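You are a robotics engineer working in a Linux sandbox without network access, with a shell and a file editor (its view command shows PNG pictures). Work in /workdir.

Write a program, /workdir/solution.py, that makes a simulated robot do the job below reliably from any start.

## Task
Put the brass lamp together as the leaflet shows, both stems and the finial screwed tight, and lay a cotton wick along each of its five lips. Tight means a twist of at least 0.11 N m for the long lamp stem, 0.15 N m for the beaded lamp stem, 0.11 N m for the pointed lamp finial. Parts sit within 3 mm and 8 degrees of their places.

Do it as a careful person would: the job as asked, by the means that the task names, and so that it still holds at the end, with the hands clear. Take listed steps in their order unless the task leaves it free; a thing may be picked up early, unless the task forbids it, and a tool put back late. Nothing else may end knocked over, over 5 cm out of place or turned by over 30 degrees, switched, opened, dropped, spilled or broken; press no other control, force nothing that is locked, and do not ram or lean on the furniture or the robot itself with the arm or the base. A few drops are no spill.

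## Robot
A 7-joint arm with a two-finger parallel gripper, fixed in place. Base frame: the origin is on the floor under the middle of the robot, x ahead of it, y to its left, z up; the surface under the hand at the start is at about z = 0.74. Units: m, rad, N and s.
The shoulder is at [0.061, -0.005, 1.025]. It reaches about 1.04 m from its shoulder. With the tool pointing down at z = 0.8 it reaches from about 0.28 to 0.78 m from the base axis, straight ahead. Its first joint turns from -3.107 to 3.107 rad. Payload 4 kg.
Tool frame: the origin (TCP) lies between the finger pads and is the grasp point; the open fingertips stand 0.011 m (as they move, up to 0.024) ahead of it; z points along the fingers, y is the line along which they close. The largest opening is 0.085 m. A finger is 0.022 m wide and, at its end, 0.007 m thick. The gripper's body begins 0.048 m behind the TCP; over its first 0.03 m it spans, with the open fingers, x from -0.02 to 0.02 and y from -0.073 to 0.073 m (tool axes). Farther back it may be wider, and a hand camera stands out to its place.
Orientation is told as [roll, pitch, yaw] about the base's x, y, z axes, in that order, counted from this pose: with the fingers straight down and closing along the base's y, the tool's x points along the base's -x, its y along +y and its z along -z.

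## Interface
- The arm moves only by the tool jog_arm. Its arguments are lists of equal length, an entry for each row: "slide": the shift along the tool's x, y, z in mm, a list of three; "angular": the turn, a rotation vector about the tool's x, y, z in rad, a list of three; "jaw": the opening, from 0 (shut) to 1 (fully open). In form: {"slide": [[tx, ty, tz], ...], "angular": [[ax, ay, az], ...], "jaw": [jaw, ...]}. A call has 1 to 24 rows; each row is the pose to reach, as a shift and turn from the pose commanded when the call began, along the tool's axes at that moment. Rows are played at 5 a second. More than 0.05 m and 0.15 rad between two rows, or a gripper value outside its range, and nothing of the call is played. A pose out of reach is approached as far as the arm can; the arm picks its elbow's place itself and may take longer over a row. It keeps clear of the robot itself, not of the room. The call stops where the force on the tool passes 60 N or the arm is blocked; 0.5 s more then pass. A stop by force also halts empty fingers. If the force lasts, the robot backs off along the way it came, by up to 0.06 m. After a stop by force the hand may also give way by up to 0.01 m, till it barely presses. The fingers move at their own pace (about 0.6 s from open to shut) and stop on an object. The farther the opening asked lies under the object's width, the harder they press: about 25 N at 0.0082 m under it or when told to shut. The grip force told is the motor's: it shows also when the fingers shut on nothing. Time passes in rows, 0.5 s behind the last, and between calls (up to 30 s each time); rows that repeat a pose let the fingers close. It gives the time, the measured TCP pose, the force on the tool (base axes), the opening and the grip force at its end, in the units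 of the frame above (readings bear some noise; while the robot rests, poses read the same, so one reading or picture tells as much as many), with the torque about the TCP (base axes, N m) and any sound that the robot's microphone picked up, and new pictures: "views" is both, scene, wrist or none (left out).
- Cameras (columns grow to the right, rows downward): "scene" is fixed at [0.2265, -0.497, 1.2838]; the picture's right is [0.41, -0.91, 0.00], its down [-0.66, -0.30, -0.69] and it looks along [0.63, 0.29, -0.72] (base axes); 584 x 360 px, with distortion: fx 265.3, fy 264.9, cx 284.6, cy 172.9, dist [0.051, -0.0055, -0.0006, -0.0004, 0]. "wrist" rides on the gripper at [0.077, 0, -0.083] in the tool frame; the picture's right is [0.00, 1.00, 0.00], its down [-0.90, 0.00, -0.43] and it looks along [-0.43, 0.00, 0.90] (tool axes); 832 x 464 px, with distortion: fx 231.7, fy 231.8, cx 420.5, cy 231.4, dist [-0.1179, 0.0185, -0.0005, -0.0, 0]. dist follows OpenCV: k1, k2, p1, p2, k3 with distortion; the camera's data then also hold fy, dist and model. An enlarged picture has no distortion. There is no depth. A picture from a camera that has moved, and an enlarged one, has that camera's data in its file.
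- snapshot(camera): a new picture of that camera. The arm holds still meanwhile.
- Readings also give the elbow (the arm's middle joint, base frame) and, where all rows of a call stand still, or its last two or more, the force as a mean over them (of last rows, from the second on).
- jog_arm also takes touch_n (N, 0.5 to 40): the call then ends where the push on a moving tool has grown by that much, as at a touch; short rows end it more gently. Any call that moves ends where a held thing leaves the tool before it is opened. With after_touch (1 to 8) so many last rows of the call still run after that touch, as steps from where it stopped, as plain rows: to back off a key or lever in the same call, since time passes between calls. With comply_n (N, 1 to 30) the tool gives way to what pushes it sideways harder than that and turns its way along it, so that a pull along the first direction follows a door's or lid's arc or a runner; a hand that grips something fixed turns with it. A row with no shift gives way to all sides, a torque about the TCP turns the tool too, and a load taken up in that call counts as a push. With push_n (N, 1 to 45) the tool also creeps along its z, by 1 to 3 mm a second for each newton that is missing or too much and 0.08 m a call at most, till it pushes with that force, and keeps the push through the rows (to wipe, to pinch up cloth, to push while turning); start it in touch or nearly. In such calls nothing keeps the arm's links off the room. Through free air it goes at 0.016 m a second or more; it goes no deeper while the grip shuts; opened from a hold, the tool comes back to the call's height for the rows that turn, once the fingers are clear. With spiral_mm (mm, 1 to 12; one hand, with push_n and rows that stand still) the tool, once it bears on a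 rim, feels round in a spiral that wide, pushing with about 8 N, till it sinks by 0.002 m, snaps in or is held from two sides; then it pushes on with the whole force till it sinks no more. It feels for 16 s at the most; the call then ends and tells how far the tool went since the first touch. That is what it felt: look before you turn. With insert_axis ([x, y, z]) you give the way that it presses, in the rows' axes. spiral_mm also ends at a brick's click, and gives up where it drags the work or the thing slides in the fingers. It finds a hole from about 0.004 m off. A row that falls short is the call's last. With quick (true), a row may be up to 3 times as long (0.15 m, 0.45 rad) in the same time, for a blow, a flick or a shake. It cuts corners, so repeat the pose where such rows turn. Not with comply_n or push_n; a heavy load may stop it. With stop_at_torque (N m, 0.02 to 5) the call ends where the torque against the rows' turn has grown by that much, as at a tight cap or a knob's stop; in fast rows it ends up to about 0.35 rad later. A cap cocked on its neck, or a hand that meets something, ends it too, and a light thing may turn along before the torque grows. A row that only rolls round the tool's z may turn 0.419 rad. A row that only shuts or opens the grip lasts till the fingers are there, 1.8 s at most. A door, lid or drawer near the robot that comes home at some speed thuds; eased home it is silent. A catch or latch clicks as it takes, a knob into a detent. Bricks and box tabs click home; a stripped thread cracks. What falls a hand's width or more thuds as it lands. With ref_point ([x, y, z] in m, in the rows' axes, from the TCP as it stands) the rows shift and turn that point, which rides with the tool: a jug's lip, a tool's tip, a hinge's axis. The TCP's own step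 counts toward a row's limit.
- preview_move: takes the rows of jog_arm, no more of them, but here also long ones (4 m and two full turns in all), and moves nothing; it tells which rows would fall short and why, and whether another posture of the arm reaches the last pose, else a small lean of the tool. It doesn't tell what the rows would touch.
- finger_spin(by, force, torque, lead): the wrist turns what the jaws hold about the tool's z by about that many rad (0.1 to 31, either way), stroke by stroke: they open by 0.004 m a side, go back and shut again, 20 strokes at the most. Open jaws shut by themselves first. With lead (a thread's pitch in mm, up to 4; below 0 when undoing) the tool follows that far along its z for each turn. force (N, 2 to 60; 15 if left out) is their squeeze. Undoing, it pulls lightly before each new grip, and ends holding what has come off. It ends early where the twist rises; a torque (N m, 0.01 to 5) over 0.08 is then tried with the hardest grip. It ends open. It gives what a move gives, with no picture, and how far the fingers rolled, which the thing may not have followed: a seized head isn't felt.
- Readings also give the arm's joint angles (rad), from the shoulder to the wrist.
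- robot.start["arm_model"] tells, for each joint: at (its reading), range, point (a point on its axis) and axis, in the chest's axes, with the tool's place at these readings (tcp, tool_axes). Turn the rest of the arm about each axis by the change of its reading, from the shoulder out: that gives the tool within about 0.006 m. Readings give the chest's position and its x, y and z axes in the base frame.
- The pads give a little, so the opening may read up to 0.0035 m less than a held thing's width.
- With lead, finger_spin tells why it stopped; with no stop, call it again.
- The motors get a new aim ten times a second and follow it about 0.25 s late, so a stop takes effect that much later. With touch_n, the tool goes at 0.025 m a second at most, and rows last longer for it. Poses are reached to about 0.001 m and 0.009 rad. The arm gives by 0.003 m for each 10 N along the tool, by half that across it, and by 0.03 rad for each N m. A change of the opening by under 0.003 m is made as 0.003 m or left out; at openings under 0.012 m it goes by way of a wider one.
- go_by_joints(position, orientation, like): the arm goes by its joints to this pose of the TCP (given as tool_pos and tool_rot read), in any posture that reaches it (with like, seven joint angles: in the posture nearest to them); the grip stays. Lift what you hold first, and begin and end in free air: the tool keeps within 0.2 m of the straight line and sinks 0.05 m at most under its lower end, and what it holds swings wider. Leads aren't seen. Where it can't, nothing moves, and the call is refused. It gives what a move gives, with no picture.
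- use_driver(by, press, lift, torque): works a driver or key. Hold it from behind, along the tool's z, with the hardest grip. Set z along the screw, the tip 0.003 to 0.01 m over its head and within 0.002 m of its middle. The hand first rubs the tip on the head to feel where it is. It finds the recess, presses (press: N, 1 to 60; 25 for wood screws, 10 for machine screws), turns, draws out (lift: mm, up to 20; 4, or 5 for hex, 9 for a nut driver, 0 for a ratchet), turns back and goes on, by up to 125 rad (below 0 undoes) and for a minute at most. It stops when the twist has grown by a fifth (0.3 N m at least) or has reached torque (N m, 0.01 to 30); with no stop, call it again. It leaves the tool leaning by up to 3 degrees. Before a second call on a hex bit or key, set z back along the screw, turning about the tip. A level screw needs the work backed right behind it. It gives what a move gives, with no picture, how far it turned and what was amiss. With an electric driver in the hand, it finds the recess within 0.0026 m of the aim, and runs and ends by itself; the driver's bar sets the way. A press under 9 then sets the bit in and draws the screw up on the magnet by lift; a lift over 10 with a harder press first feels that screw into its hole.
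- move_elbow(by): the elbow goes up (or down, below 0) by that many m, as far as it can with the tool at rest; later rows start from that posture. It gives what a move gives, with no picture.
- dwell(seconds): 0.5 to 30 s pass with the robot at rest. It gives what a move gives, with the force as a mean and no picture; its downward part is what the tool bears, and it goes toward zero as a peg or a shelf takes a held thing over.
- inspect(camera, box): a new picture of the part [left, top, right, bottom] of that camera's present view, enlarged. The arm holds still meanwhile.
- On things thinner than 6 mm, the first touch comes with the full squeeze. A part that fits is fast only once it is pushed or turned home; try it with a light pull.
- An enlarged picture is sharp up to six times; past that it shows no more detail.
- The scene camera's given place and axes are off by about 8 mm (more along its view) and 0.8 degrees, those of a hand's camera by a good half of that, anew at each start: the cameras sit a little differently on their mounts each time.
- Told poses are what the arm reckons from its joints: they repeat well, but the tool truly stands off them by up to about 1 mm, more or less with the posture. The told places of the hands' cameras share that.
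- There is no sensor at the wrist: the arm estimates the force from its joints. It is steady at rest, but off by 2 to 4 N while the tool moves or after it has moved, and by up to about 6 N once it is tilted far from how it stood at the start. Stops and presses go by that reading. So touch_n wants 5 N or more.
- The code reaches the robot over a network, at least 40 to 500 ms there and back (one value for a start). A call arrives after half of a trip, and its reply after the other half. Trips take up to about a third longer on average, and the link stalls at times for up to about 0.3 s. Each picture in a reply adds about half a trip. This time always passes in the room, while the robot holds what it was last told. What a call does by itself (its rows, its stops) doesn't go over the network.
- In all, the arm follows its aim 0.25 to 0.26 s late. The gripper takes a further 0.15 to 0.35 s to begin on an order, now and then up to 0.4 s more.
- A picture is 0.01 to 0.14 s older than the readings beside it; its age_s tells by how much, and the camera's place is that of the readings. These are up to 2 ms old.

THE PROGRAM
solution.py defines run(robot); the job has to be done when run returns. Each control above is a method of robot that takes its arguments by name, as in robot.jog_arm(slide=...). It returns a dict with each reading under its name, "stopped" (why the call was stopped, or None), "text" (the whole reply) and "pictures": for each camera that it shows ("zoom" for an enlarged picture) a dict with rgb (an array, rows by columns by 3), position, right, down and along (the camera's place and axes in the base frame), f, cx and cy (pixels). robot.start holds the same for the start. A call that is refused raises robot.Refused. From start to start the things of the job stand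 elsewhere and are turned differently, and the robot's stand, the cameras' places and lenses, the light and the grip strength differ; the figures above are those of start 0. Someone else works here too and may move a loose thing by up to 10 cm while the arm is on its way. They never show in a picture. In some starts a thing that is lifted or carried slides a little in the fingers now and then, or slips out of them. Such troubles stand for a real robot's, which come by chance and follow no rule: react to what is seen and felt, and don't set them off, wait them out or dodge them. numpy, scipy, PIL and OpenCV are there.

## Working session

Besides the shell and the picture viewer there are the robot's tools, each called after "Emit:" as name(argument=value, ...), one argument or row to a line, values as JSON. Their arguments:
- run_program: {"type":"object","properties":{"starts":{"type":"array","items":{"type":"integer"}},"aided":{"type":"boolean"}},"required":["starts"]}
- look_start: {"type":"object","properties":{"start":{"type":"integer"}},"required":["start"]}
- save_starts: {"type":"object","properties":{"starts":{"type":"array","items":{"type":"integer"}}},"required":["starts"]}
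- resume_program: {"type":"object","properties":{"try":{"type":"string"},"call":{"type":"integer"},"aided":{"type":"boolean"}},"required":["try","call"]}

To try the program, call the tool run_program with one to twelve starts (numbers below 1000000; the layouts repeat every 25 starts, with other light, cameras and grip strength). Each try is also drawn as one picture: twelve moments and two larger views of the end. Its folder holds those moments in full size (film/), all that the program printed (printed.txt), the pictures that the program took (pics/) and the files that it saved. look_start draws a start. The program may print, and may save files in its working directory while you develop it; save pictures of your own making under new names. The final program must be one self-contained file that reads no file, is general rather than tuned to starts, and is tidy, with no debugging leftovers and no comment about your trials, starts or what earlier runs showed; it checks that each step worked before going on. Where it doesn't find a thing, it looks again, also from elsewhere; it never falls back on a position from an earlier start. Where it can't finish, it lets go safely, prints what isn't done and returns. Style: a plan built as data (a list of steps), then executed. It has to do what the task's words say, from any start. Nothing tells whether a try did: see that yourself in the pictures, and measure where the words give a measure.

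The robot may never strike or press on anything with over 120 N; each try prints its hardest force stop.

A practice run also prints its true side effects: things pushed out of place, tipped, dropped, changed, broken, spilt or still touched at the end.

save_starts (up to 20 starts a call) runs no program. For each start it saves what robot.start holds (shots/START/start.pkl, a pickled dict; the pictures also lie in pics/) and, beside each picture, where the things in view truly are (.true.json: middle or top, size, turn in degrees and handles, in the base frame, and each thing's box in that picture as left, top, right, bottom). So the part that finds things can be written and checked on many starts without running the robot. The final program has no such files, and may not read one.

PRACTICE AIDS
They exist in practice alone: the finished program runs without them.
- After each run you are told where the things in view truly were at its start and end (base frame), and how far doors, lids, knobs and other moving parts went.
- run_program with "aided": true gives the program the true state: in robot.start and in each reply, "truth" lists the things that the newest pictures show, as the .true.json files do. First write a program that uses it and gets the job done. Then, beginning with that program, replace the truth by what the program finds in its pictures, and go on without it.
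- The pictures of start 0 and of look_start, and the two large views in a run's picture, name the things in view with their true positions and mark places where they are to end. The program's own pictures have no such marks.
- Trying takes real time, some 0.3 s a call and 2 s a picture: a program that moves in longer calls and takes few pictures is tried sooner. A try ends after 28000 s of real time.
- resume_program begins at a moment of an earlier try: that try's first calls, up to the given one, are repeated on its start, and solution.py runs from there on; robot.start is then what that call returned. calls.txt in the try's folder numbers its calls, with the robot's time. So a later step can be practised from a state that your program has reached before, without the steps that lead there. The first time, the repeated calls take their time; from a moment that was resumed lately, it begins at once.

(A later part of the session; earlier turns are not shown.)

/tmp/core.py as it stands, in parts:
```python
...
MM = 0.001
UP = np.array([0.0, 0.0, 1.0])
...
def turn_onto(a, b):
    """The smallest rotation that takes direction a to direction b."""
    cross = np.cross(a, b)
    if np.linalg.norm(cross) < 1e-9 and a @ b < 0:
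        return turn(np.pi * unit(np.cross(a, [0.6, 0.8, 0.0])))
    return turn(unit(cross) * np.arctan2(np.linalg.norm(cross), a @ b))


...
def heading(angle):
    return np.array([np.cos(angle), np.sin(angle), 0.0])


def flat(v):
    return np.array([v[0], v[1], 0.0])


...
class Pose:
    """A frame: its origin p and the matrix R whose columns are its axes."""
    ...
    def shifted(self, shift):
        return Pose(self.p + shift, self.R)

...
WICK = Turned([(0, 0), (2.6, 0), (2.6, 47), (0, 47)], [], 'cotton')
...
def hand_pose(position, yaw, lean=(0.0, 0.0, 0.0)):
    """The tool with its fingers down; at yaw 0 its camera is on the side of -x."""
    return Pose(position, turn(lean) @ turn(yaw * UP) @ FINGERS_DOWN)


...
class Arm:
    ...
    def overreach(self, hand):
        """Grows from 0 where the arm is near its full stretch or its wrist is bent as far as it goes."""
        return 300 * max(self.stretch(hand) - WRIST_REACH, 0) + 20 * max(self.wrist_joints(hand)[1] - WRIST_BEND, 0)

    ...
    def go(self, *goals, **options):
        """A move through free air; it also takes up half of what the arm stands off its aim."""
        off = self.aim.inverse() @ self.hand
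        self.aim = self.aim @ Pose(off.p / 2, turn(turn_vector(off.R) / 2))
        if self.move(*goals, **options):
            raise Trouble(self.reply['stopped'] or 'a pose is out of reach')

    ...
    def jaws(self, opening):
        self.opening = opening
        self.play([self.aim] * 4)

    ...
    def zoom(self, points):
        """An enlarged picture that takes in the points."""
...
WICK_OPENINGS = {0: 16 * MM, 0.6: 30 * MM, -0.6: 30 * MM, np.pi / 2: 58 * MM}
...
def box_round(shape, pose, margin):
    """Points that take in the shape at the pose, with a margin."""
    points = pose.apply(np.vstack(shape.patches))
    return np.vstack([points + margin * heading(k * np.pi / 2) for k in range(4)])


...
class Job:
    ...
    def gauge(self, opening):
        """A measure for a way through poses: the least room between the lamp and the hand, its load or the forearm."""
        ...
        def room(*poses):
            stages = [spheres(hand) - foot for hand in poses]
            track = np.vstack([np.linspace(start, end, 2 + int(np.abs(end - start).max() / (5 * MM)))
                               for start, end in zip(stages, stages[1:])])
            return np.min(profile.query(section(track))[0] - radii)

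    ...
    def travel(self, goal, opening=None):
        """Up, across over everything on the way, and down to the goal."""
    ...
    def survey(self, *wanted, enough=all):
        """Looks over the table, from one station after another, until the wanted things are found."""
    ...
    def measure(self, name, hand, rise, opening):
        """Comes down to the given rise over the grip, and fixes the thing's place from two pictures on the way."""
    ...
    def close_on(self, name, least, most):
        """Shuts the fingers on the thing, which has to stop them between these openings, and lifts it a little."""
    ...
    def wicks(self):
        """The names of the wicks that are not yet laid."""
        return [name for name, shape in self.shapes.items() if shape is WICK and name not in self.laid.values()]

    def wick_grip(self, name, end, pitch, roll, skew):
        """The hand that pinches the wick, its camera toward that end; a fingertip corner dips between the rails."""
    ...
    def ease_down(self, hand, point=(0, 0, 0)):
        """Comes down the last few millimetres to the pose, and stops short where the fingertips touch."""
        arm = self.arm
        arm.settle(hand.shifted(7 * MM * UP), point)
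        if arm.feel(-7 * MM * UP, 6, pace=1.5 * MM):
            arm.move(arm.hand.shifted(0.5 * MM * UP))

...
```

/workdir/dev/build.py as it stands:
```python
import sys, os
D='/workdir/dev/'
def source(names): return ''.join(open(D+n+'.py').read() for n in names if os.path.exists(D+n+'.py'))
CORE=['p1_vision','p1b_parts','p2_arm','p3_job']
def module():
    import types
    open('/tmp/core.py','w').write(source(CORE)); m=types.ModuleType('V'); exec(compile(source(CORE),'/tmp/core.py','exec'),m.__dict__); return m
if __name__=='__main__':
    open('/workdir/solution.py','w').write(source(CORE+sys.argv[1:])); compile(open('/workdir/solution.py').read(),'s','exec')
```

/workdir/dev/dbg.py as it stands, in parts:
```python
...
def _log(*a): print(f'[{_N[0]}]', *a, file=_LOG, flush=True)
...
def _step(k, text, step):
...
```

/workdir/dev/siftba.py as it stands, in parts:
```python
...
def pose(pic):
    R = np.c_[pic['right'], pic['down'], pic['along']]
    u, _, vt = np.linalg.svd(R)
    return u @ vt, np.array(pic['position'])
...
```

Emit:
resume_program(
  try="057_start78",
  call=300,
  aided=true,
)

```text
start 78: the program ran to its end; ended at 1855 s after 538 calls; force stops 0; side effects: none; picture: runs/065_start78/film.png
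truly, at the start (base frame, m): lamp foot middle [0.601, -0.012, 0.765], turned -91.0 degrees; lamp ring middle [0.514, 0.254, 0.752], turned 100.0 degrees; round drip dish middle [0.492, -0.194, 0.757], turned 6.0 degrees; star oil bowl middle [0.665, -0.175, 0.761], turned -90.0 degrees; cotton wick middle [0.513, -0.303, 0.76], turned -90.0 degrees; cotton wick middle [0.559, -0.303, 0.76], turned -90.0 degrees; cotton wick middle [0.605, -0.303, 0.76], turned -90.0 degrees; cotton wick middle [0.651, -0.303, 0.76], turned -90.0 degrees; long lamp stem middle [0.651, 0.166, 0.79], turned 100.0 degrees; beaded lamp stem middle [0.632, 0.275, 0.798], turned 100.0 degrees; pointed lamp finial middle [0.533, 0.146, 0.777], turned 100.0 degrees; folded red t-shirt middle [0.412, -0.719, 0.771], turned -89.0 degrees; folded teal t-shirt middle [0.415, -0.714, 0.75], turned -91.0 degrees; wick board middle [0.605, -0.225, 0.749], turned -90.0 degrees
truly, at the end (base frame, m): 
0 troubles;
```

```bash
cd /workdir; cp dev/final_v9.py solution.py; grep -E "DROP|GRIP|RESULT|retry|TROUBLE|STOP|jaws 0|DETOUR|MOVED" runs/065_start78/dbg.txt | cut -c1-210
```

```text
[300] GRIP [ -44.   -297.19   14.71] heading 90 yaw 90 lean [ 0.2 -0.   0. ] opening 16
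[312]    jaws 0.0 -> 5.7 [ 558.6 -303.6  780.8]
[313] DROP 0 [129.05   7.75  63.34] room 35
[313] DETOUR [129.05   7.75  63.34] lift 40 [-80.   138.56   0.  ] room start 35 straight -3 legs 13 47
[320] DETOUR [128.07   7.73  63.36] lift 20 [-80.   138.56   0.  ] room start 34 straight 8 legs 21 49
[327] GRIP [130.29  -2.43   9.06] heading -3 yaw 87 lean [ 0.42 -0.02  0.  ] opening 58
[327] DETOUR [153.2   -5.18  90.89] lift 40 [ -80.   -138.56    0.  ] room start 52 straight -2 legs 22 64
[327] DETOUR [153.2   -5.18  90.89] lift 40 [ -80.   -138.56    0.  ] room start 52 straight -2 legs 22 65
[333] TROUBLE sight the wick 2 is not where it was
[333] TROUBLE measure the wick 2 is not where it was
[333]    retry the wick 2 is not where it was
[334] DETOUR [129.07 -16.47 122.86] lift 0 [ -60.   -103.92    0.  ] room start 22 straight -14 legs 22 34
[379] GRIP [130.7   -3.13   3.64] heading -3 yaw -93 lean [-0.35  0.02  0.  ] opening 58
[379] DETOUR [150.57  -6.26  85.33] lift 40 [-80.   138.56   0.  ] room start 49 straight -7 legs 20 56
[379] DETOUR [150.57  -6.26  85.33] lift 40 [-80.   138.56   0.  ] room start 49 straight -7 legs 20 56
[385] TROUBLE measure the wick 2 has moved
[385]    retry the wick 2 has moved
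[386] GRIP [128.28 -10.86  -5.58] heading -3 yaw 177 lean [0.01 0.1  0.  ] opening 16
[386] DETOUR [ 94.67 -59.11  74.79] lift 0 [ -80.   -138.56    0.  ] room start 8 straight -12 legs 8 63
[386] DETOUR [131.07  -4.37 113.76] lift 0 [-60.   103.92   0.  ] room start 20 straight -14 legs 17 26
[386] DETOUR [ 94.67 -59.11  74.79] lift 0 [ -80.   -138.56    0.  ] room start 8 straight -11 legs 8 63
[394] jog_arm STOP stopped in row 4: the force on the tool changed by as much as was aske {'t': 1031.1, 'tool_pos': [0.7306, -0.0127, 0.776], 'wrist_force': [1.1, -0.5, 1.7], 'width': 0.0156} 
[402]    jaws 0.0 -> 5.7 [728.7 -13.9 764.5]
[403] DETOUR [127.57  -1.37  55.26] lift 20 [ -80.   -138.56    0.  ] room start 22 straight -15 legs 4 16
[407] RESULT 0 ok2 [('foot', [601, -12, 765]), ('bowl', [604, -8, 953]), ('wick', [567, -32, 952]), ('wick', [571, 13, 952])]
[407] DROP 1 [-12.11  83.29  61.61] room 25
[407] DETOUR [-12.11  83.29  61.61] lift 40 [-34.64  20.     0.  ] room start 25 straight -10 legs 15 27
[411] DETOUR [-11.83  82.33  62.06] lift 40 [-34.64  20.     0.  ] room start 25 straight -2 legs 14 29
[412] DETOUR [-45.93 102.03 121.76] lift 0 [-40.   0.   0.] room start 25 straight 2 legs 25 32
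[438] GRIP [ 2.55 75.24  9.65] heading 6 yaw -176 lean [-0.19  0.39  0.  ] opening 16
[438] DETOUR [  3.95 128.78  90.94] lift 40 [-34.64  20.     0.  ] room start 41 straight -1 legs 15 24
[438] DETOUR [  3.95 128.78  90.94] lift 40 [-34.64  20.     0.  ] room start 41 straight -1 legs 15 24
[441] TROUBLE measure the lamp is in the way
[441]    retry the lamp is in the way
[441] DETOUR [  4.37 127.53  91.36] lift 20 [-34.64  20.     0.  ] room start 40 straight 10 legs 25 24
[442] GRIP [-5.51 69.89 -9.07] heading 5 yaw -85 lean [-0.54 -0.05  0.  ] opening 58
[442] DETOUR [-55.65  69.34  72.56] lift 20 [ 0. 40.  0.] room start 25 straight 0 legs 15 39
[442] DETOUR [-55.65  69.34  72.56] lift 20 [ 0. 40.  0.] room start 25 straight 0 legs 15 39
[453]    jaws 0.0 -> 0.0 [607.3  63.2 766.9]
[454]    retry the fingers did not close on the wick 2
[455] GRIP [ 6.43 68.19 -0.21] heading -1 yaw -91 lean [-0.53  0.    0.  ] opening 58
[455] DETOUR [-43.54  72.23  81.45] lift 0 [ 0. 40.  0.] room start 16 straight -3 legs 16 37
[455] DETOUR [ 6.57 75.33 87.76] lift 0 [ 0. 40.  0.] room start 9 straight -2 legs 9 38
[455] DETOUR [-43.54  72.23  81.45] lift 0 [ 0. 40.  0.] room start 16 straight -2 legs 16 37
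[461] TROUBLE measure the wick 2 has moved
[461]    retry the wick 2 has moved
[461] DETOUR [28.57 68.03 40.46] lift 20 [-20.    34.64   0.  ] room start 12 straight -1 legs 12 28
[462]    retry the fingers cannot get at the wick
[466] RESULT 1 FAIL []
[466] GRIP [  95.86 -290.26   22.93] heading 90 yaw 91 lean [ 0.15 -0.12  0.  ] opening 16
[479]    jaws 0.0 -> 5.7 [ 694.5 -303.8  781.2]
[480] DROP 2 [ 73.9  -56.44  42.44] room 15
[480] DETOUR [ 73.9  -56.44  42.44] lift 40 [  0. -40.   0.] room start 15 straight -7 legs 15 32
[485] DETOUR [ 74.27 -56.47  42.66] lift 40 [  0. -40.   0.] room start 27 straight 7 legs 21 40
[517] GRIP [22.71 76.96 17.65] heading 8 yaw -172 lean [-0.21  0.38  0.  ] opening 16
[517] DETOUR [ 24.24 128.02  97.96] lift 40 [-34.64  20.     0.  ] room start 43 straight 3 legs 23 25
[517] DETOUR [ 24.24 128.02  97.96] lift 40 [-34.64  20.     0.  ] room start 43 straight 3 legs 23 25
[520] TROUBLE measure the lamp is in the way
[520]    retry the lamp is in the way
[521] GRIP [29.56 82.82 10.78] heading 13 yaw -170 lean [-0.18  0.11  0.  ] opening 16
[531]    jaws 0.0 -> 5.2 [630.1  70.8 767.1]
[532] DETOUR [28.67 83.23 58.36] lift 20 [-40.    69.28   0.  ] room start 19 straight -25 legs 18 23
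[536] RESULT 2 ok1 [('foot', [601, -12, 765]), ('bowl', [604, -8, 953]), ('wick', [567, -32, 952]), ('wick', [572, 13, 952])]
[536] DROP 3 [-79.9   -7.53  66.36] room 21
[536] DETOUR [-79.9   -7.53  66.36] lift 20 [-20.   -34.64   0.  ] room start 21 straight -16 legs 19 21
[541] DETOUR [-80.13  -7.37  66.36] lift 20 [-20.   -34.64   0.  ] room start 22 straight -8 legs 19 23
[542] DETOUR [-100.23  -42.17  126.06] lift 0 [  0. -40.   0.] room start 19 straight -2 legs 19 28
[559] GRIP [-70.26  -0.33  16.85] heading 89 yaw 90 lean [ 0.58 -0.17  0.  ] opening 16
[559] DETOUR [-123.54   -8.61   96.62] lift 20 [  0. -40.   0.] room start 40 straight 10 legs 25 34
[559] DETOUR [-123.54   -8.61   96.62] lift 20 [  0. -40.   0.] room start 40 straight 10 legs 25 34
[562] TROUBLE measure the lamp is in the way
[562]    retry the lamp is in the way
[562] DETOUR [-123.83   -8.77   96.66] lift 20 [  0. -40.   0.] room start 41 straight 10 legs 25 34
[563] GRIP [-72.35  -4.91   9.53] heading 85 yaw -61 lean [-0.57 -0.32  0.  ] opening 30
[569] TROUBLE measure the lamp is in the way
[569]    retry the lamp is in the way
[569] DETOUR [-69.23   5.63  50.06] lift 20 [-20.    34.64   0.  ] room start 13 straight -7 legs 13 25
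[570] GRIP [-68.9   -0.46   3.48] heading 90 yaw -0 lean [-0.  -0.5  0. ] opening 58
[570] DETOUR [-71.86 -50.46  85.23] lift 0 [  80.   -138.56    0.  ] room start 15 straight -1 legs 15 55
[570] DETOUR [-89.33  40.33 110.56] lift 40 [ 0. 40.  0.] room start 25 straight 7 legs 25 37
[570] DETOUR [-71.86 -50.46  85.23] lift 0 [  80.   -138.56    0.  ] room start 15 straight -1 legs 15 55
[576] TROUBLE measure the lamp is in the way
[576]    retry the lamp is in the way
[576] DETOUR [-71.53 -50.57  85.16] lift 0 [  80.   -138.56    0.  ] room start 14 straight 5 legs 14 56
[578]    retry the fingers cannot get at the wick
[582] RESULT 3 FAIL []
[582] GRIP [ -90.79 -297.25   14.78] heading 89 yaw 89 lean [ 0.2 -0.   0. ] opening 16
[594]    jaws 0.0 -> 5.7 [ 512.8 -303.4  780.3]
[595] DROP 4 [-79.51 -77.23  40.83] room 30
[595] DETOUR [-79.51 -77.23  40.83] lift 20 [-34.64 -20.     0.  ] room start 30 straight 1 legs 22 32
[601] DETOUR [-79.43 -76.87  40.56] lift 20 [-34.64 -20.     0.  ] room start 35 straight 1 legs 22 32
[644] GRIP [ 84.42 -49.1    9.83] heading 150 yaw 115 lean [0.39 0.18 0.  ] opening 30
[644] DETOUR [  53.55 -100.87   91.76] lift 40 [-20.   -34.64   0.  ] room start 30 straight 10 legs 27 42
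[644] DETOUR [  53.55 -100.87   91.76] lift 40 [-20.   -34.64   0.  ] room start 30 straight 12 legs 27 43
[656]    jaws 0.0 -> 5.2 [689.2 -63.1 766.1]
[657] DETOUR [ 87.57 -50.77  56.96] lift 40 [-40.   -69.28   0.  ] room start 24 straight -14 legs 15 28
[662] jog_arm STOP stopped in row 21: the force on the tool changed by as much as was ask {'t': 1557.7, 'tool_pos': [0.3954, 0.0887, 0.7664], 'wrist_force': [-0.1, 0.5, 4.9], 'width': 0.0052} 
[672] GRIP [-209.71   94.82   17.34] heading 13 yaw -167 lean [-0.01  0.04  0.  ] opening 16
[682] jog_arm STOP stopped in row 6: the force on the tool changed by as much as was aske {'t': 1583.9, 'tool_pos': [0.3889, 0.0852, 0.7659], 'wrist_force': [-0.1, -0.2, 2.5], 'width': 0.0164} 
[684]    jaws 0.0 -> 5.7 [388.9  85.2 765.9]
[687] RESULT 4 ok0 []
[687] DROP 5 [79.77 40.53 46.58] room 23
[687] DETOUR [79.77 40.53 46.58] lift 20 [ 0. 40.  0.] room start 26 straight -13 legs 14 23
[692] DETOUR [80.07 41.73 46.86] lift 20 [ 0. 40.  0.] room start 24 straight -5 legs 15 25
[693] DETOUR [ 79.67  83.23 106.66] lift 40 [ 0. 40.  0.] room start 26 straight 12 legs 26 50
[735] GRIP [89.38 31.32  3.29] heading 87 yaw -93 lean [-0.35  0.02  0.  ] opening 16
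[741] jog_arm STOP stopped in row 6: the force on the tool changed by as much as was aske {'t': 1670.0, 'tool_pos': [0.6908, 0.0159, 0.7664], 'wrist_force': [0.2, -0.8, 1.9], 'width': 0.0156} 
[748] jog_arm STOP stopped in row 5: the force on the tool changed by as much as was aske {'t': 1679.6, 'tool_pos': [0.6912, 0.0162, 0.7664], 'wrist_force': [0.3, -0.7, 4.0], 'width': 0.0161} 
[750]    jaws 0.0 -> 5.7 [692.3  15.4 766.4]
[751] DETOUR [90.97 27.73 56.96] lift 0 [-60.   103.92   0.  ] room start 16 straight -24 legs 16 38
[755] RESULT 5 ok0 []
[755] DROP 6 [-118.02  -19.3    53.21] room 18
[755] DETOUR [-118.02  -19.3    53.21] lift 0 [-34.64 -20.     0.  ] room start 18 straight -8 legs 18 27
[759] DETOUR [-117.63  -19.27   53.06] lift 0 [-40.   0.   0.] room start 18 straight 1 legs 18 20
[767] GRIP [-101.6    -3.63   17.91] heading 167 yaw 77 lean [ 0.85 -0.19  0.  ] opening 58
[770] TROUBLE sight the wick 1 is not where it was
[770] TROUBLE measure the wick 1 is not where it was
[770]    retry the wick 1 is not where it was
[776] GRIP [-94.98  -5.17  13.5 ] heading 168 yaw -11 lean [-0.22 -0.29  0.  ] opening 16
[779] TROUBLE sight the wick 1 is not where it was
[779] TROUBLE measure the wick 1 is not where it was
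[779]    retry the wick 1 is not where it was
[787] GRIP [-101.85   -3.77   10.91] heading 170 yaw 80 lean [ 0.81 -0.14  0.  ] opening 58
[789] TROUBLE sight the wick 1 is not where it was
[789] TROUBLE measure the wick 1 is not where it was
[789]    retry the wick 1 is not where it was
[794] GRIP [-101.85   -3.54    3.09] heading 167 yaw -48 lean [-0.3  -0.27  0.  ] opening 30
[794] DETOUR [-87.19  54.62  84.75] lift 0 [ 0. 40.  0.] room start 20 straight 12 legs 20 38
[794] DETOUR [-87.19  54.62  84.75] lift 0 [ 0. 40.  0.] room start 20 straight 12 legs 20 38
[798] TROUBLE sight the wick 1 is not where it was
[798] TROUBLE measure the wick 1 is not where it was
[798]    retry the wick 1 is not where it was
[798] DETOUR [-86.53  54.03  84.36] lift 0 [ 0. 40.  0.] room start 19 straight 11 legs 19 37
[811] GRIP [-100.13   39.65   46.99] heading 137 yaw -43 lean [-0.19 -0.32  0.  ] opening 16
[814] TROUBLE sight the wick 1 is not where it was
[814] TROUBLE measure the wick 1 is not where it was
[814]    retry the wick 1 is not where it was
[831] GRIP [-97.31 -13.67  18.22] heading 162 yaw -18 lean [-0.22 -0.27  0.  ] opening 16
[834] TROUBLE sight the wick 1 is not where it was
[834] TROUBLE measure the wick 1 is not where it was
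[834]    retry the wick 1 is not where it was
[838] RESULT 6 FAIL []
```

```bash
cd /workdir; cat > dev/dm.py <<'E'
import sys, glob, cv2, numpy as np
run, cols, w = sys.argv[1], int(sys.argv[2]), int(sys.argv[3]); ims = []
for k in sys.argv[4:]:
    for f in sorted(glob.glob(f'/workdir/runs/{run}/d{k}*.jpg')):
        im = cv2.resize(cv2.imread(f), (w, w * 464 // 832), interpolation=cv2.INTER_AREA); cv2.putText(im, f.split('/')[-1][:-4], (5, 18), 0, 0.55, (0, 0, 255), 2); ims.append(im)
ims += [ims[0] * 0] * (-len(ims) % cols)
cv2.imwrite('/tmp/a.png', np.vstack([np.hstack(ims[i:i + cols]) for i in range(0, len(ims), cols)]))
E
grep -E "^\[(32[0-9]|33[0-3]|379|38[0-5]|43[0-9]|44[0-9]|45[0-9]|46[01]|55[0-9]|56[0-9]|57[0-7]|76[0-9]|77[0-9]|78[0-9]|79[0-9])\] (sight|measure|identify)" runs/065_start78/dbg.txt | awk '$4>"q0.5"' | cut -c1-150; python3 dev/dm.py 065_start78 4 460 331_s 333_s 383_s 385_m 441_s 446_s 448_m 459_s 461_m 562_s 569_m 576_m 770_s 779_s 789_s 798_s
```

```text
[327] identify WICK q0.62 n73 x16 [708.36 -13.66 748.9 ] tilt 91.7 wick [-1.18 -0.86  5.2 ] 63
[331] sight WICK q0.53 n73 x30 [710.48 -15.95 745.  ] tilt 73.9 wick [-0.85 -8.3   8.5 ] 63
[379] identify WICK q0.57 n73 x30 [709.58 -14.5  741.62] tilt 92.6 wick [ 0.02 -1.76 -2.42] 63
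[383] sight WICK q0.53 n72 x30 [708.64 -14.01 741.9 ] tilt 91.3 wick [-0.91 -1.51 -1.64] 63
[385] sight WICK q0.52 n74 x30 [706.34 -22.01 733.53] tilt 89.9 wick [-3.19 -9.28 -9.44] 63
[432] identify WICK q0.66 n73 x16 [ 698.6  -329.57  756.74] tilt 88.1 wick [ 1.39 -3.08 -2.49] 0
[437] identify WICK q0.56 n73 x30 [612.48 -85.92 780.53] tilt 104.8 foot [ 34.16 -75.23   9.53] 0
[438] identify WICK q0.68 n73 x16 [580.7   60.54 749.45] tilt 91.6 wick [-1.92 -1.19  6.79] 180
[441] sight WICK q0.71 n73 x30 [572.61  55.43 730.53] tilt 91.1 wick [ -9.98  -6.54 -11.93] 180
[446] sight WICK q0.58 n73 x30 [581.11  63.74 747.5 ] tilt 94.5 wick [-1.47  0.43  3.67] 180
[448] sight WICK q0.57 n66 x30 [584.55  59.43 741.25] tilt 93.2 wick [ 1.92 -6.73 -2.06] 180
[448] measure WICK q0.57 n145 x3 [584.46  55.97 739.2 ] tilt 90.7 wick [ 1.96 -8.24 -3.07] 180
[459] sight WICK q0.51 n73 x30 [608.05  48.51 728.41] tilt 91.0
[461] sight WICK q0.63 n73 x16 [593.26  35.08 725.35] tilt 89.1
[554] identify WICK q0.60 n73 x30 [622.52 -93.33 745.48] tilt 88.0
[556] identify WICK q0.53 n73 x30 [530.91 -35.78 751.31] tilt 78.5
[557] identify WICK q0.75 n73 x13 [ 514.25 -334.03  751.42] tilt 75.1
[558] identify WICK q0.64 n50 x16 [590.35  -3.29 944.39] tilt 89.5
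[559] identify WICK q0.60 n68 x16 [538.86 -47.12 960.41] tilt 99.1
[562] sight WICK q0.79 n73 x23 [527.14 -40.54 751.75] tilt 97.6
[567] sight WICK q0.67 n73 x16 [535.13 -39.64 739.68] tilt 94.7
[569] sight WICK q0.62 n73 x16 [540.14 -55.8  732.42] tilt 96.2
[569] measure WICK q0.64 n146 x3 [532.62 -36.38 742.24] tilt 89.1
[576] sight WICK q0.75 n73 x9 [543.   -30.68 732.46] tilt 88.7
[765] identify WICK q0.50 n74 x30 [507.97 -86.99 740.82] tilt 89.7
[766] identify WICK q0.54 n73 x30 [530.09 -34.58 760.92] tilt 109.9
[767] identify WICK q0.70 n73 x16 [521.47 -20.86 765.14] tilt 110.1
[776] identify WICK q0.67 n73 x16 [529.54 -22.44 753.09] tilt 91.1
[779] sight WICK q0.51 n73 x30 [511.8  -10.75 764.42] tilt 90.0
[785] identify WICK q0.58 n73 x30 [690.46 -49.59 745.76] tilt 46.8
[786] identify WICK q0.52 n73 x30 [532.87 -34.97 755.36] tilt 73.5
[787] identify WICK q0.59 n73 x30 [521.03 -20.14 757.28] tilt 111.2
[794] identify WICK q0.52 n73 x30 [521.3  -27.65 752.15] tilt 99.3
```

View /tmp/a.png

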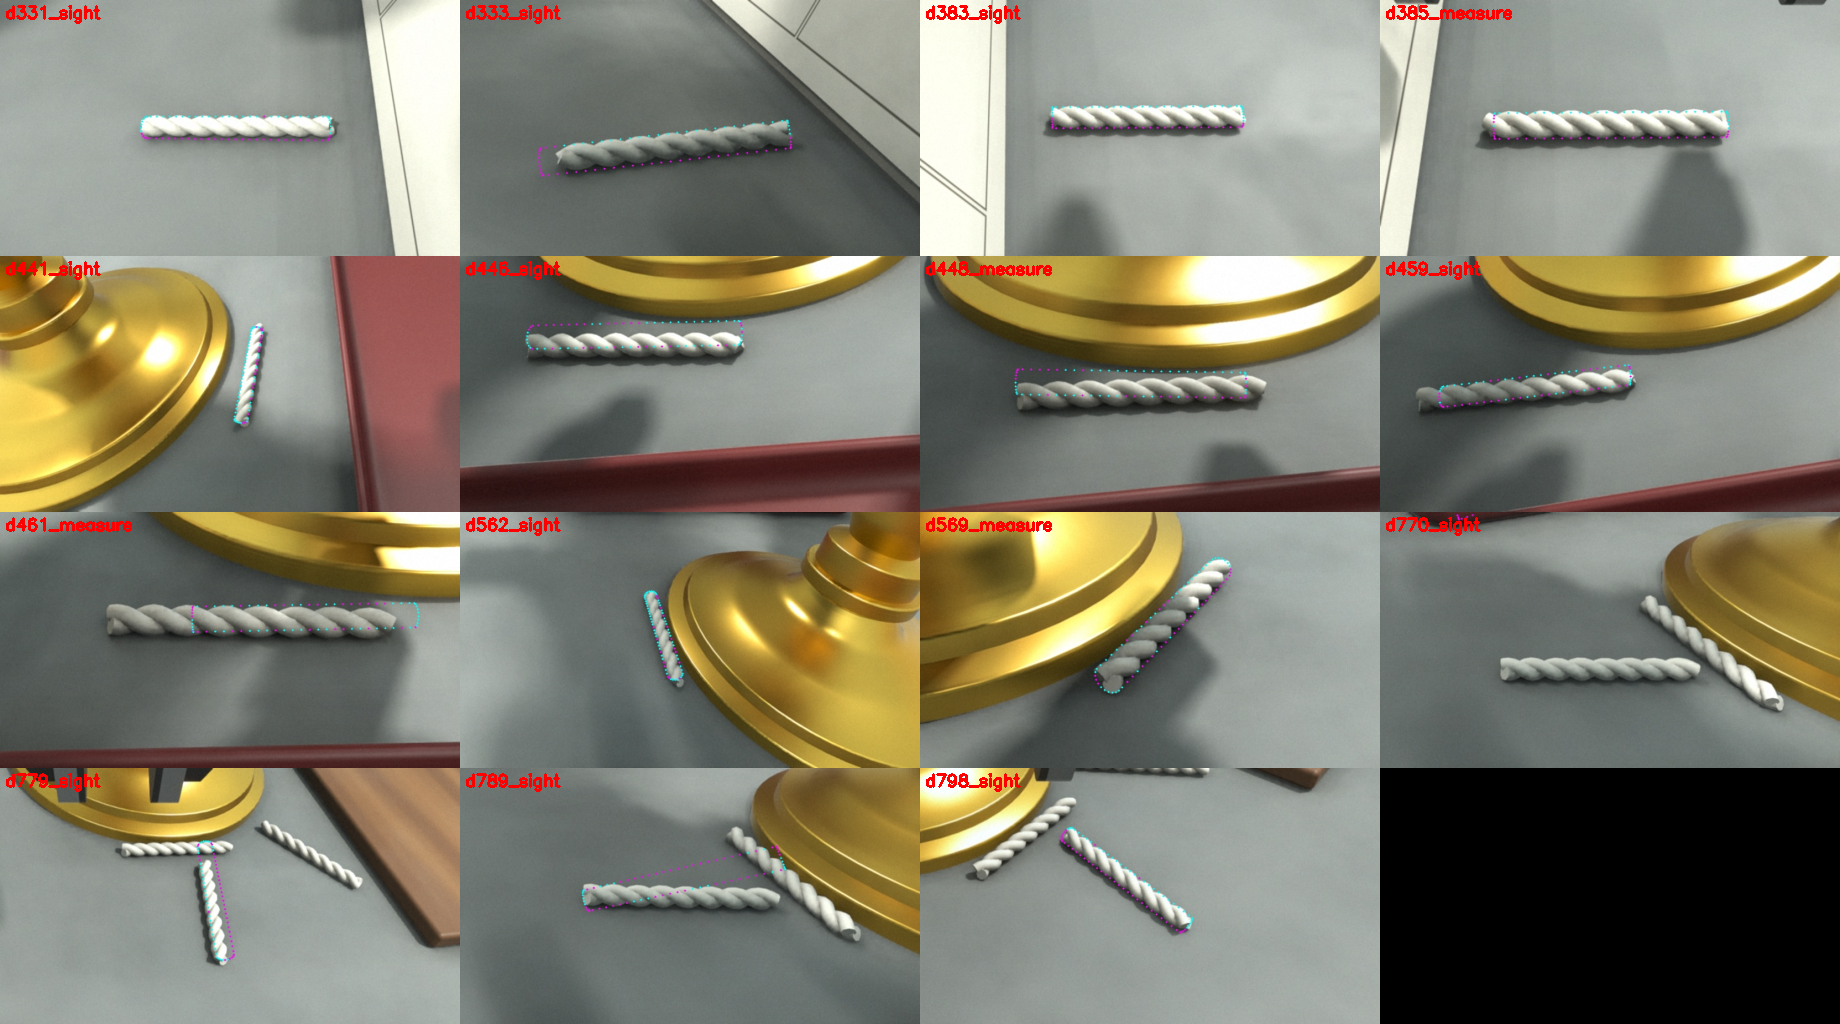

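```bash
cd /workdir; python3 - <<'E'
import cv2, numpy as np
ims=[]
for s in range(25):
    im=cv2.imread(f'shots/{s}/pics/000_scene.png')[60:330,90:480]; im=cv2.resize(im,(312,216),interpolation=cv2.INTER_AREA); cv2.putText(im,str(s),(5,20),0,0.7,(0,0,255),2); ims.append(im)
cv2.imwrite('/tmp/a.png',np.vstack([np.hstack(ims[i:i+5]) for i in range(0,25,5)]))
E
ls runs/*/state9.pkl runs/*/state10.pkl 2>/dev/null | tr '\n' ' '; cat dev/wicktest.py | head -40 | cut -c1-220
```

```text
runs/019_start10/state9.pkl runs/020_start0/state10.pkl runs/020_start0/state9.pkl runs/020_start2/state10.pkl runs/020_start2/state9.pkl runs/021_start1/state10.pkl runs/021_start1/state9.pkl runs/021_start3/state10.pkl runs/021_start3/state9.pkl runs/022_start4/state10.pkl runs/022_start4/state9.pkl runs/022_start5/state10.pkl runs/022_start5/state9.pkl runs/024_start10/state10.pkl runs/024_start10/state9.pkl runs/024_start11/state10.pkl runs/024_start11/state9.pkl runs/024_start6/state10.pkl runs/024_start6/state9.pkl runs/024_start7/state10.pkl runs/024_start7/state9.pkl runs/024_start8/state10.pkl runs/024_start8/state9.pkl runs/024_start9/state10.pkl runs/024_start9/state9.pkl runs/026_start8/state10.pkl runs/026_start8/state9.pkl runs/029_start8/state10.pkl runs/029_start8/state9.pkl runs/030_start8/state10.pkl runs/030_start8/state9.pkl runs/031_start8/state10.pkl runs/031_start8/state9.pkl runs/035_start10/state10.pkl runs/035_start10/state9.pkl runs/041_start25/state10.pkl runs/041_start25/state9.pkl runs/041_start26/state10.pkl runs/041_start26/state9.pkl runs/041_start27/state10.pkl runs/041_start27/state9.pkl runs/041_start28/state10.pkl runs/041_start28/state9.pkl runs/041_start29/state10.pkl runs/041_start29/state9.pkl runs/041_start30/state10.pkl runs/041_start30/state9.pkl runs/041_start31/state10.pkl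 runs/041_start31/state9.pkl runs/041_start33/state10.pkl runs/041_start33/state9.pkl runs/042_start28/state10.pkl runs/042_start28/state9.pkl runs/044_start30/state10.pkl runs/044_start30/state9.pkl runs/045_start31/state10.pkl runs/045_start31/state9.pkl runs/046_start32/state10.pkl runs/046_start32/state9.pkl runs/046_start34/state10.pkl runs/046_start34/state9.pkl runs/046_start35/state10.pkl runs/046_start35/state9.pkl runs/046_start36/state10.pkl runs/046_start36/state9.pkl runs/046_start50/state10.pkl runs/046_start50/state9.pkl runs/046_start51/state10.pkl runs/046_start51/state9.pkl runs/046_start53/state10.pkl runs/046_start53/state9.pkl runs/048_start51/state10.pkl runs/048_start51/state9.pkl runs/048_start52/state10.pkl runs/048_start52/state9.pkl runs/048_start53/state10.pkl runs/048_start53/state9.pkl runs/048_start54/state10.pkl runs/048_start54/state9.pkl runs/048_start55/state10.pkl runs/048_start55/state9.pkl runs/048_start56/state10.pkl runs/048_start56/state9.pkl runs/048_start57/state10.pkl runs/048_start57/state9.pkl runs/048_start58/state10.pkl runs/048_start58/state9.pkl runs/049_start26/state10.pkl runs/049_start26/state9.pkl runs/049_start59/state10.pkl runs/049_start59/state9.pkl runs/049_start60/state10.pkl runs/049_start60/state9.pkl runs/049_start61/state10.pkl runs/049_start61/state9.pkl runs/049_start75/state10.pkl runs/049_start75/state9.pkl runs/049_start76/state10.pkl runs/049_start76/state9.pkl runs/049_start77/state10.pkl runs/049_start77/state9.pkl runs/049_start78/state10.pkl runs/049_start78/state9.pkl runs/049_start79/state10.pkl runs/049_start79/state9.pkl runs/049_start80/state10.pkl runs/049_start80/state9.pkl runs/052_start14/state10.pkl runs/052_start14/state9.pkl runs/052_start16/state10.pkl runs/052_start16/state9.pkl runs/052_start21/state10.pkl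 runs/052_start21/state9.pkl runs/054_start14/state10.pkl runs/056_start63/state10.pkl runs/056_start63/state9.pkl runs/057_start56/state10.pkl runs/057_start56/state9.pkl runs/057_start63/state10.pkl runs/057_start63/state9.pkl runs/057_start78/state10.pkl runs/057_start78/state9.pkl def _wgrip(job, name, end, pitch, at, depth):
    pose = job.places[name]; along = unit(flat(pose.axis * end))
    frame = Pose(pose.apply(WICK.middle) + pose.axis * end * at - depth * UP, np.c_[along, np.cross(along, UP), -UP])
    return frame @ Pose([0, 0, 0], turn([0, -pitch, 0])) @ Pose([-11 * MM, 0, -finger_reach(5 * MM)])
_RES = {}
def _cycle(job, k):
    arm = job.arm; kind = k % 3
    at, depth, pitch = [(19 * MM, 2.8 * MM, 0.17), (8 * MM, 5.4 * MM, 0.17), (5.5 * MM, 9 * MM, 0.5)][kind]
    loose = [n for n, s in job.shapes.items() if s is WICK]
    if not any(n in job.places for n in loose): job.survey(*loose, enough=any)
    loose = [n for n in loose if n in job.places]
    judge = job.judge(16 * MM, *loose)
    name, end = min(itertools.product(loose, (1, -1)), key=lambda c: judge(_wgrip(job, *c, pitch, at, depth)) + 100 * abs(job.places[c[0]].p[2] - job.table - 0.021))
    out = job.places[name].axis * end
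    hand = lambda: _wgrip(job, name, np.sign(job.places[name].axis @ out), pitch, at, depth)
    job.measure(name, hand, 25 * MM * UP, 16 * MM); job.ease_down(hand())
    job.close_on(name, 5.5 * MM, 2.5 * MM); job.robot.snapshot(camera='wrist')
    try:
        job.travel(arm.drawn_in(hand_pose(job.places['lamp'].p + [-0.04, 0, 0.34], arm.bearing(job.places['lamp'].p) + np.pi + 1.0)))
        job.robot.dwell(seconds=3); job.robot.snapshot(camera='wrist')
        h = job.home @ job.hold.inverse(); job.travel(h.shifted(20 * MM * UP)); job.ease_down(h.shifted(0.5 * MM * UP)); job.let_go(8 * MM); ok = 'ok'
    except Trouble as e:
        ok = 'DROP'; job.recover(False)
    _RES.setdefault(kind, []).append(ok); _log('RESULT', kind, ok, _RES)
PLAN = PLAN[:2] + [(f'c{k}', _step(2, f'c{k}', _cycle), (k,)) for k in range(15)]
ATTEMPTS = 2
```

View /tmp/a.png

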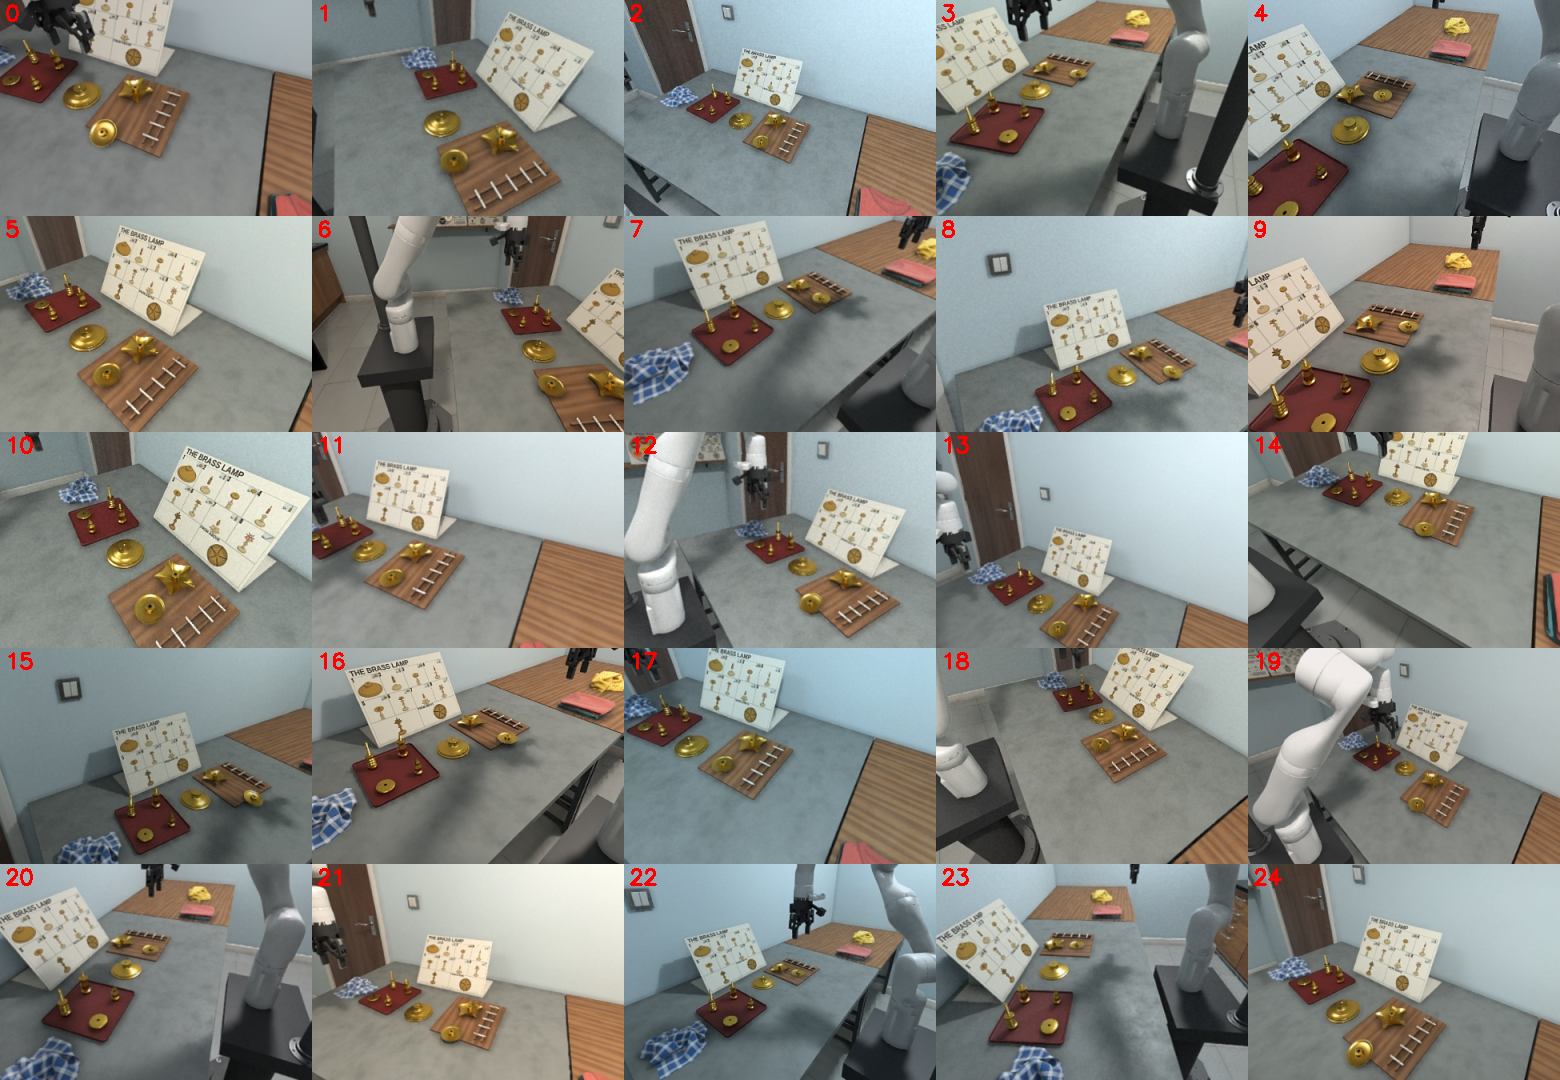

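```bash
cd /workdir; cat > dev/strayset.py <<'E'
_rng = np.random.default_rng(int(_time.time() * 1000) % 100000); _DATA = []
def _grab(job, pose, reach, tag):
    v = job.arm.zoom(box_round(WICK, pose, reach)); W = [t for t in _TRUTH['all'] if t['name'] == 'cotton wick']
    return dict(tag=tag, rgb=v.rgb, cam=(v.camera.p, v.camera.R), focal=v.focal, centre=v.centre, hand=(v.hand.p, v.hand.R), width=v.width, grey=job.arm.grey, distance=v.distance, truth=W, pose=(pose.p, pose.R), table=job.table, lamp=job.places['lamp'].p)
def _stray(job, k):
    arm, lamp = job.arm, job.places['lamp'].p
    if not any(n in job.places for n in job.wicks()): job.survey(*job.wicks(), enough=any)
    loose = [n for n in job.wicks() if n in job.places]; name = min(loose, key=lambda n: job.places[n].p[0]); judge = job.judge(0.016, *loose)
    end = min((1, -1), key=lambda e: judge(job.wick_grip(name, e, 0.17, 0, 0))); out = job.places[name].axis * end
    hand = lambda: job.wick_grip(name, np.sign(job.places[name].axis @ out), 0.17, 0, 0)
    job.measure(name, hand, 28 * MM * UP, 0.016); job.ease_down(hand()); job.close_on(name, 0.003, 0.008)
    r, a = [(0.075, 3.14), (0.10, 0.0), (0.17, 2.6), (0.19, -2.7), (0.085, -1.3)][k]; a += _rng.uniform(-0.2, 0.2)
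    h = a + (np.pi / 2 if k in (0, 4) else _rng.uniform(0, np.pi)); spot = flat(lamp) + r * heading(a) + (job.table + 0.055) * UP
    job.travel(min((hand_pose(spot, h + t) for t in (0, np.pi)), key=arm.strain)); arm.jaws(0.012); job.held = None; job.laid[k] = name
    job.robot.dwell(seconds=1.5); arm.go(arm.hand.shifted(0.06 * UP), opening=0.06); r = job.robot.snapshot(camera='wrist')
    t = min((t for t in r['truth'] if t['name'] == 'cotton wick'), key=lambda t: np.linalg.norm(np.array(t['centre'])[:2] - spot[:2])); _log('STRAY', t)
    R = turn_onto(UP, heading(np.radians(t['yaw']))); pose = job.places[name] = Pose(np.array(t['centre']) + [0, 0, 0.0006] - R @ WICK.middle, R)
    judge = job.judge(0.03, name)
    C = [(e, p, 0, s) for e in (1, -1) for p in (0.17, 0.35, 0.52) for s in (0, 0, 0.6, -0.6, np.pi / 2)]; _rng.shuffle(C); n = 0
    for c in C:
        g = job.wick_grip(name, *c); o = WICK_OPENINGS[min(WICK_OPENINGS, key=lambda s: abs(s - c[3]))]
        near = g.shifted(0.028 * UP); aside = g.shifted(0.058 * UP + flat(g.R @ [0, _rng.choice([-0.05, 0.05]), 0])); room = job.gauge(o)
        if max(judge(near), judge(aside)) > 2.6 or arm.overreach(aside) or room(aside, near) < 0.004: continue
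        job.travel(aside, o); far = _grab(job, pose, 0.025, 'far'); arm.go(g.shifted(0.058 * UP), near); _DATA.append(dict(far=far, near=_grab(job, pose, 0.01, 'near'), choice=c, k=k, true=t)); n += 1
        if n == 5: break
    _pickle.dump(_DATA, open('stray.pkl', 'wb'))
PLAN = PLAN[:2] + [(f's{k}', _step(20 + k, f's{k}', _stray), (k,)) for k in range(5)]
ATTEMPTS = 2
E
python3 dev/build.py dbg strayset
```

```text
(no output)
```

Emit:
run_program(
  starts=[2,7,18,21],
  aided=true,
)

```text
start 2: the program ran to its end; ended at 502 s after 236 calls; force stops 0; side effects: none; picture: runs/066_start2/film.png
truly, at the start (base frame, m): lamp foot middle [0.642, 0.051, 0.765], turned -88.0 degrees; lamp ring middle [0.614, 0.328, 0.752], turned 87.0 degrees; round drip dish middle [0.558, -0.135, 0.757], turned -64.0 degrees; star oil bowl middle [0.715, -0.125, 0.761], turned -90.0 degrees; cotton wick middle [0.609, -0.253, 0.76], turned -90.0 degrees; long lamp stem middle [0.728, 0.212, 0.79], turned 87.0 degrees; beaded lamp stem middle [0.734, 0.322, 0.798], turned 87.0 degrees; pointed lamp finial middle [0.608, 0.218, 0.777], turned 87.0 degrees
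truly, at the end (base frame, m): lamp foot middle [0.642, 0.051, 0.765], turned -88.0 degrees; lamp ring middle [0.614, 0.328, 0.752], turned 87.0 degrees; round drip dish middle [0.558, -0.135, 0.757], turned -64.0 degrees; star oil bowl middle [0.715, -0.125, 0.761], turned -90.0 degrees; cotton wick middle [0.567, 0.061, 0.743], turned 84.0 degrees; cotton wick middle [0.737, 0.049, 0.742], turned -89.0 degrees; cotton wick middle [0.487, 0.124, 0.743], turned 103.0 degrees; cotton wick middle [0.46, -0.008, 0.743], turned 136.0 degrees; cotton wick middle [0.673, -0.029, 0.743], turned -160.0 degrees; long lamp stem middle [0.728, 0.212, 0.79], turned 87.0 degrees; beaded lamp stem middle [0.734, 0.322, 0.798], turned 87.0 degrees; pointed lamp finial middle [0.608, 0.218, 0.777], turned 87.0 degrees; wick board middle [0.655, -0.175, 0.749], turned -90.0 degrees; lamp leaflet middle [0.923, 0.052, 0.873], turned -91.0 degrees; lamp stem tray middle [0.671, 0.27, 0.746], turned -93.0 degrees
0 troubles;

start 7: the program ran to its end; ended at 378 s after 199 calls; force stops 0; side effects: none; picture: runs/066_start7/film.png
truly, at the start (base frame, m): lamp foot middle [0.591, 0.101, 0.765], turned -84.0 degrees; lamp ring middle [0.52, 0.36, 0.752], turned 100.0 degrees; round drip dish middle [0.526, -0.091, 0.757], turned 73.0 degrees; star oil bowl middle [0.665, -0.075, 0.761], turned -90.0 degrees; cotton wick middle [0.513, -0.203, 0.76], turned -90.0 degrees; cotton wick middle [0.559, -0.203, 0.76], turned -90.0 degrees; cotton wick middle [0.605, -0.203, 0.76], turned -90.0 degrees; cotton wick middle [0.697, -0.203, 0.76], turned -90.0 degrees; long lamp stem middle [0.658, 0.273, 0.79], turned 100.0 degrees; beaded lamp stem middle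 [0.638, 0.381, 0.798], turned 100.0 degrees; pointed lamp finial middle [0.54, 0.251, 0.777], turned 100.0 degrees; folded red t-shirt middle [0.412, -0.619, 0.771], turned -89.0 degrees; wick board middle [0.605, -0.125, 0.749], turned -90.0 degrees; folded teal t-shirt middle [0.415, -0.614, 0.75], turned -91.0 degrees
truly, at the end (base frame, m): 
3 troubles; Not done: s3; s4

start 18: the program ran to its end; ended at 420 s after 217 calls; force stops 0; side effects: none; picture: runs/066_start18/film.png
truly, at the start (base frame, m): lamp foot middle [0.653, 0.102, 0.765], turned 22.0 degrees; lamp ring middle [0.575, 0.384, 0.752], turned 84.0 degrees; round drip dish middle [0.53, -0.075, 0.757], turned 90.0 degrees; star oil bowl middle [0.665, -0.075, 0.761], turned -90.0 degrees; cotton wick middle [0.513, -0.203, 0.76], turned -90.0 degrees; cotton wick middle [0.559, -0.203, 0.76], turned -90.0 degrees; cotton wick middle [0.605, -0.203, 0.76], turned -90.0 degrees; cotton wick middle [0.651, -0.203, 0.76], turned -90.0 degrees; cotton wick middle [0.697, -0.203, 0.76], turned -90.0 degrees; long lamp stem middle [0.683, 0.262, 0.79], turned 84.0 degrees; beaded lamp stem middle [0.695, 0.371, 0.798], turned 84.0 degrees; pointed lamp finial middle [0.564, 0.275, 0.777], turned 84.0 degrees; wick board middle [0.605, -0.125, 0.749], turned -90.0 degrees
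truly, at the end (base frame, m): lamp foot middle [0.653, 0.102, 0.765], turned 22.0 degrees; lamp ring middle [0.575, 0.384, 0.752], turned 84.0 degrees; round drip dish middle [0.53, -0.075, 0.757], turned 90.0 degrees; star oil bowl middle [0.665, -0.075, 0.761], turned -90.0 degrees; cotton wick middle [0.583, 0.102, 0.742], turned 90.0 degrees; cotton wick middle [0.75, 0.087, 0.743], turned 8.0 degrees; cotton wick middle [0.672, 0.017, 0.743], turned 11.0 degrees; long lamp stem middle [0.683, 0.262, 0.79], turned 84.0 degrees; beaded lamp stem middle [0.695, 0.371, 0.798], turned 84.0 degrees; pointed lamp finial middle [0.564, 0.275, 0.777], turned 84.0 degrees; wick board middle [0.605, -0.125, 0.749], turned -90.0 degrees; lamp leaflet middle [0.87, 0.1, 0.873], turned -90.0 degrees; lamp stem tray middle [0.629, 0.323, 0.746], turned -96.0 degrees
0 troubles;

start 21: the program ran to its end; ended at 395 s after 229 calls; force stops 0; side effects: none; picture: runs/066_start21/film.png
truly, at the start (base frame, m): lamp foot middle [0.598, 0.012, 0.765], turned 83.0 degrees; lamp ring middle [0.592, 0.287, 0.752], turned 85.0 degrees; round drip dish middle [0.531, -0.198, 0.757], turned -38.0 degrees; star oil bowl middle [0.689, -0.2, 0.761], turned -3.0 degrees; cotton wick middle [0.563, -0.303, 0.76], turned -90.0 degrees; cotton wick middle [0.609, -0.303, 0.76], turned -90.0 degrees; cotton wick middle [0.655, -0.303, 0.76], turned -90.0 degrees; cotton wick middle [0.701, -0.303, 0.76], turned -90.0 degrees; long lamp stem middle [0.702, 0.167, 0.79], turned 85.0 degrees; beaded lamp stem middle [0.712, 0.276, 0.798], turned 85.0 degrees; pointed lamp finial middle [0.582, 0.178, 0.777], turned 85.0 degrees; lamp stem tray middle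 [0.647, 0.227, 0.746], turned -95.0 degrees
truly, at the end (base frame, m): lamp foot middle [0.598, 0.012, 0.765], turned 83.0 degrees; lamp ring middle [0.592, 0.287, 0.752], turned 85.0 degrees; round drip dish middle [0.531, -0.198, 0.757], turned -38.0 degrees; star oil bowl middle [0.683, -0.201, 0.761], turned 0.0 degrees; cotton wick middle [0.699, 0.02, 0.743], turned -73.0 degrees; cotton wick middle [0.446, 0.091, 0.742], turned 129.0 degrees; cotton wick middle [0.426, -0.063, 0.743], turned -114.0 degrees; cotton wick middle [0.645, -0.197, 0.761], turned 148.0 degrees; long lamp stem middle [0.702, 0.167, 0.79], turned 85.0 degrees; beaded lamp stem middle [0.712, 0.276, 0.798], turned 85.0 degrees; pointed lamp finial middle [0.582, 0.178, 0.777], turned 85.0 degrees; wick board middle [0.655, -0.225, 0.749], turned -90.0 degrees; lamp leaflet middle [0.916, -0.007, 0.873], turned -89.0 degrees; lamp stem tray middle [0.647, 0.227, 0.746], turned -95.0 degrees
3 troubles; Not done: s4
```

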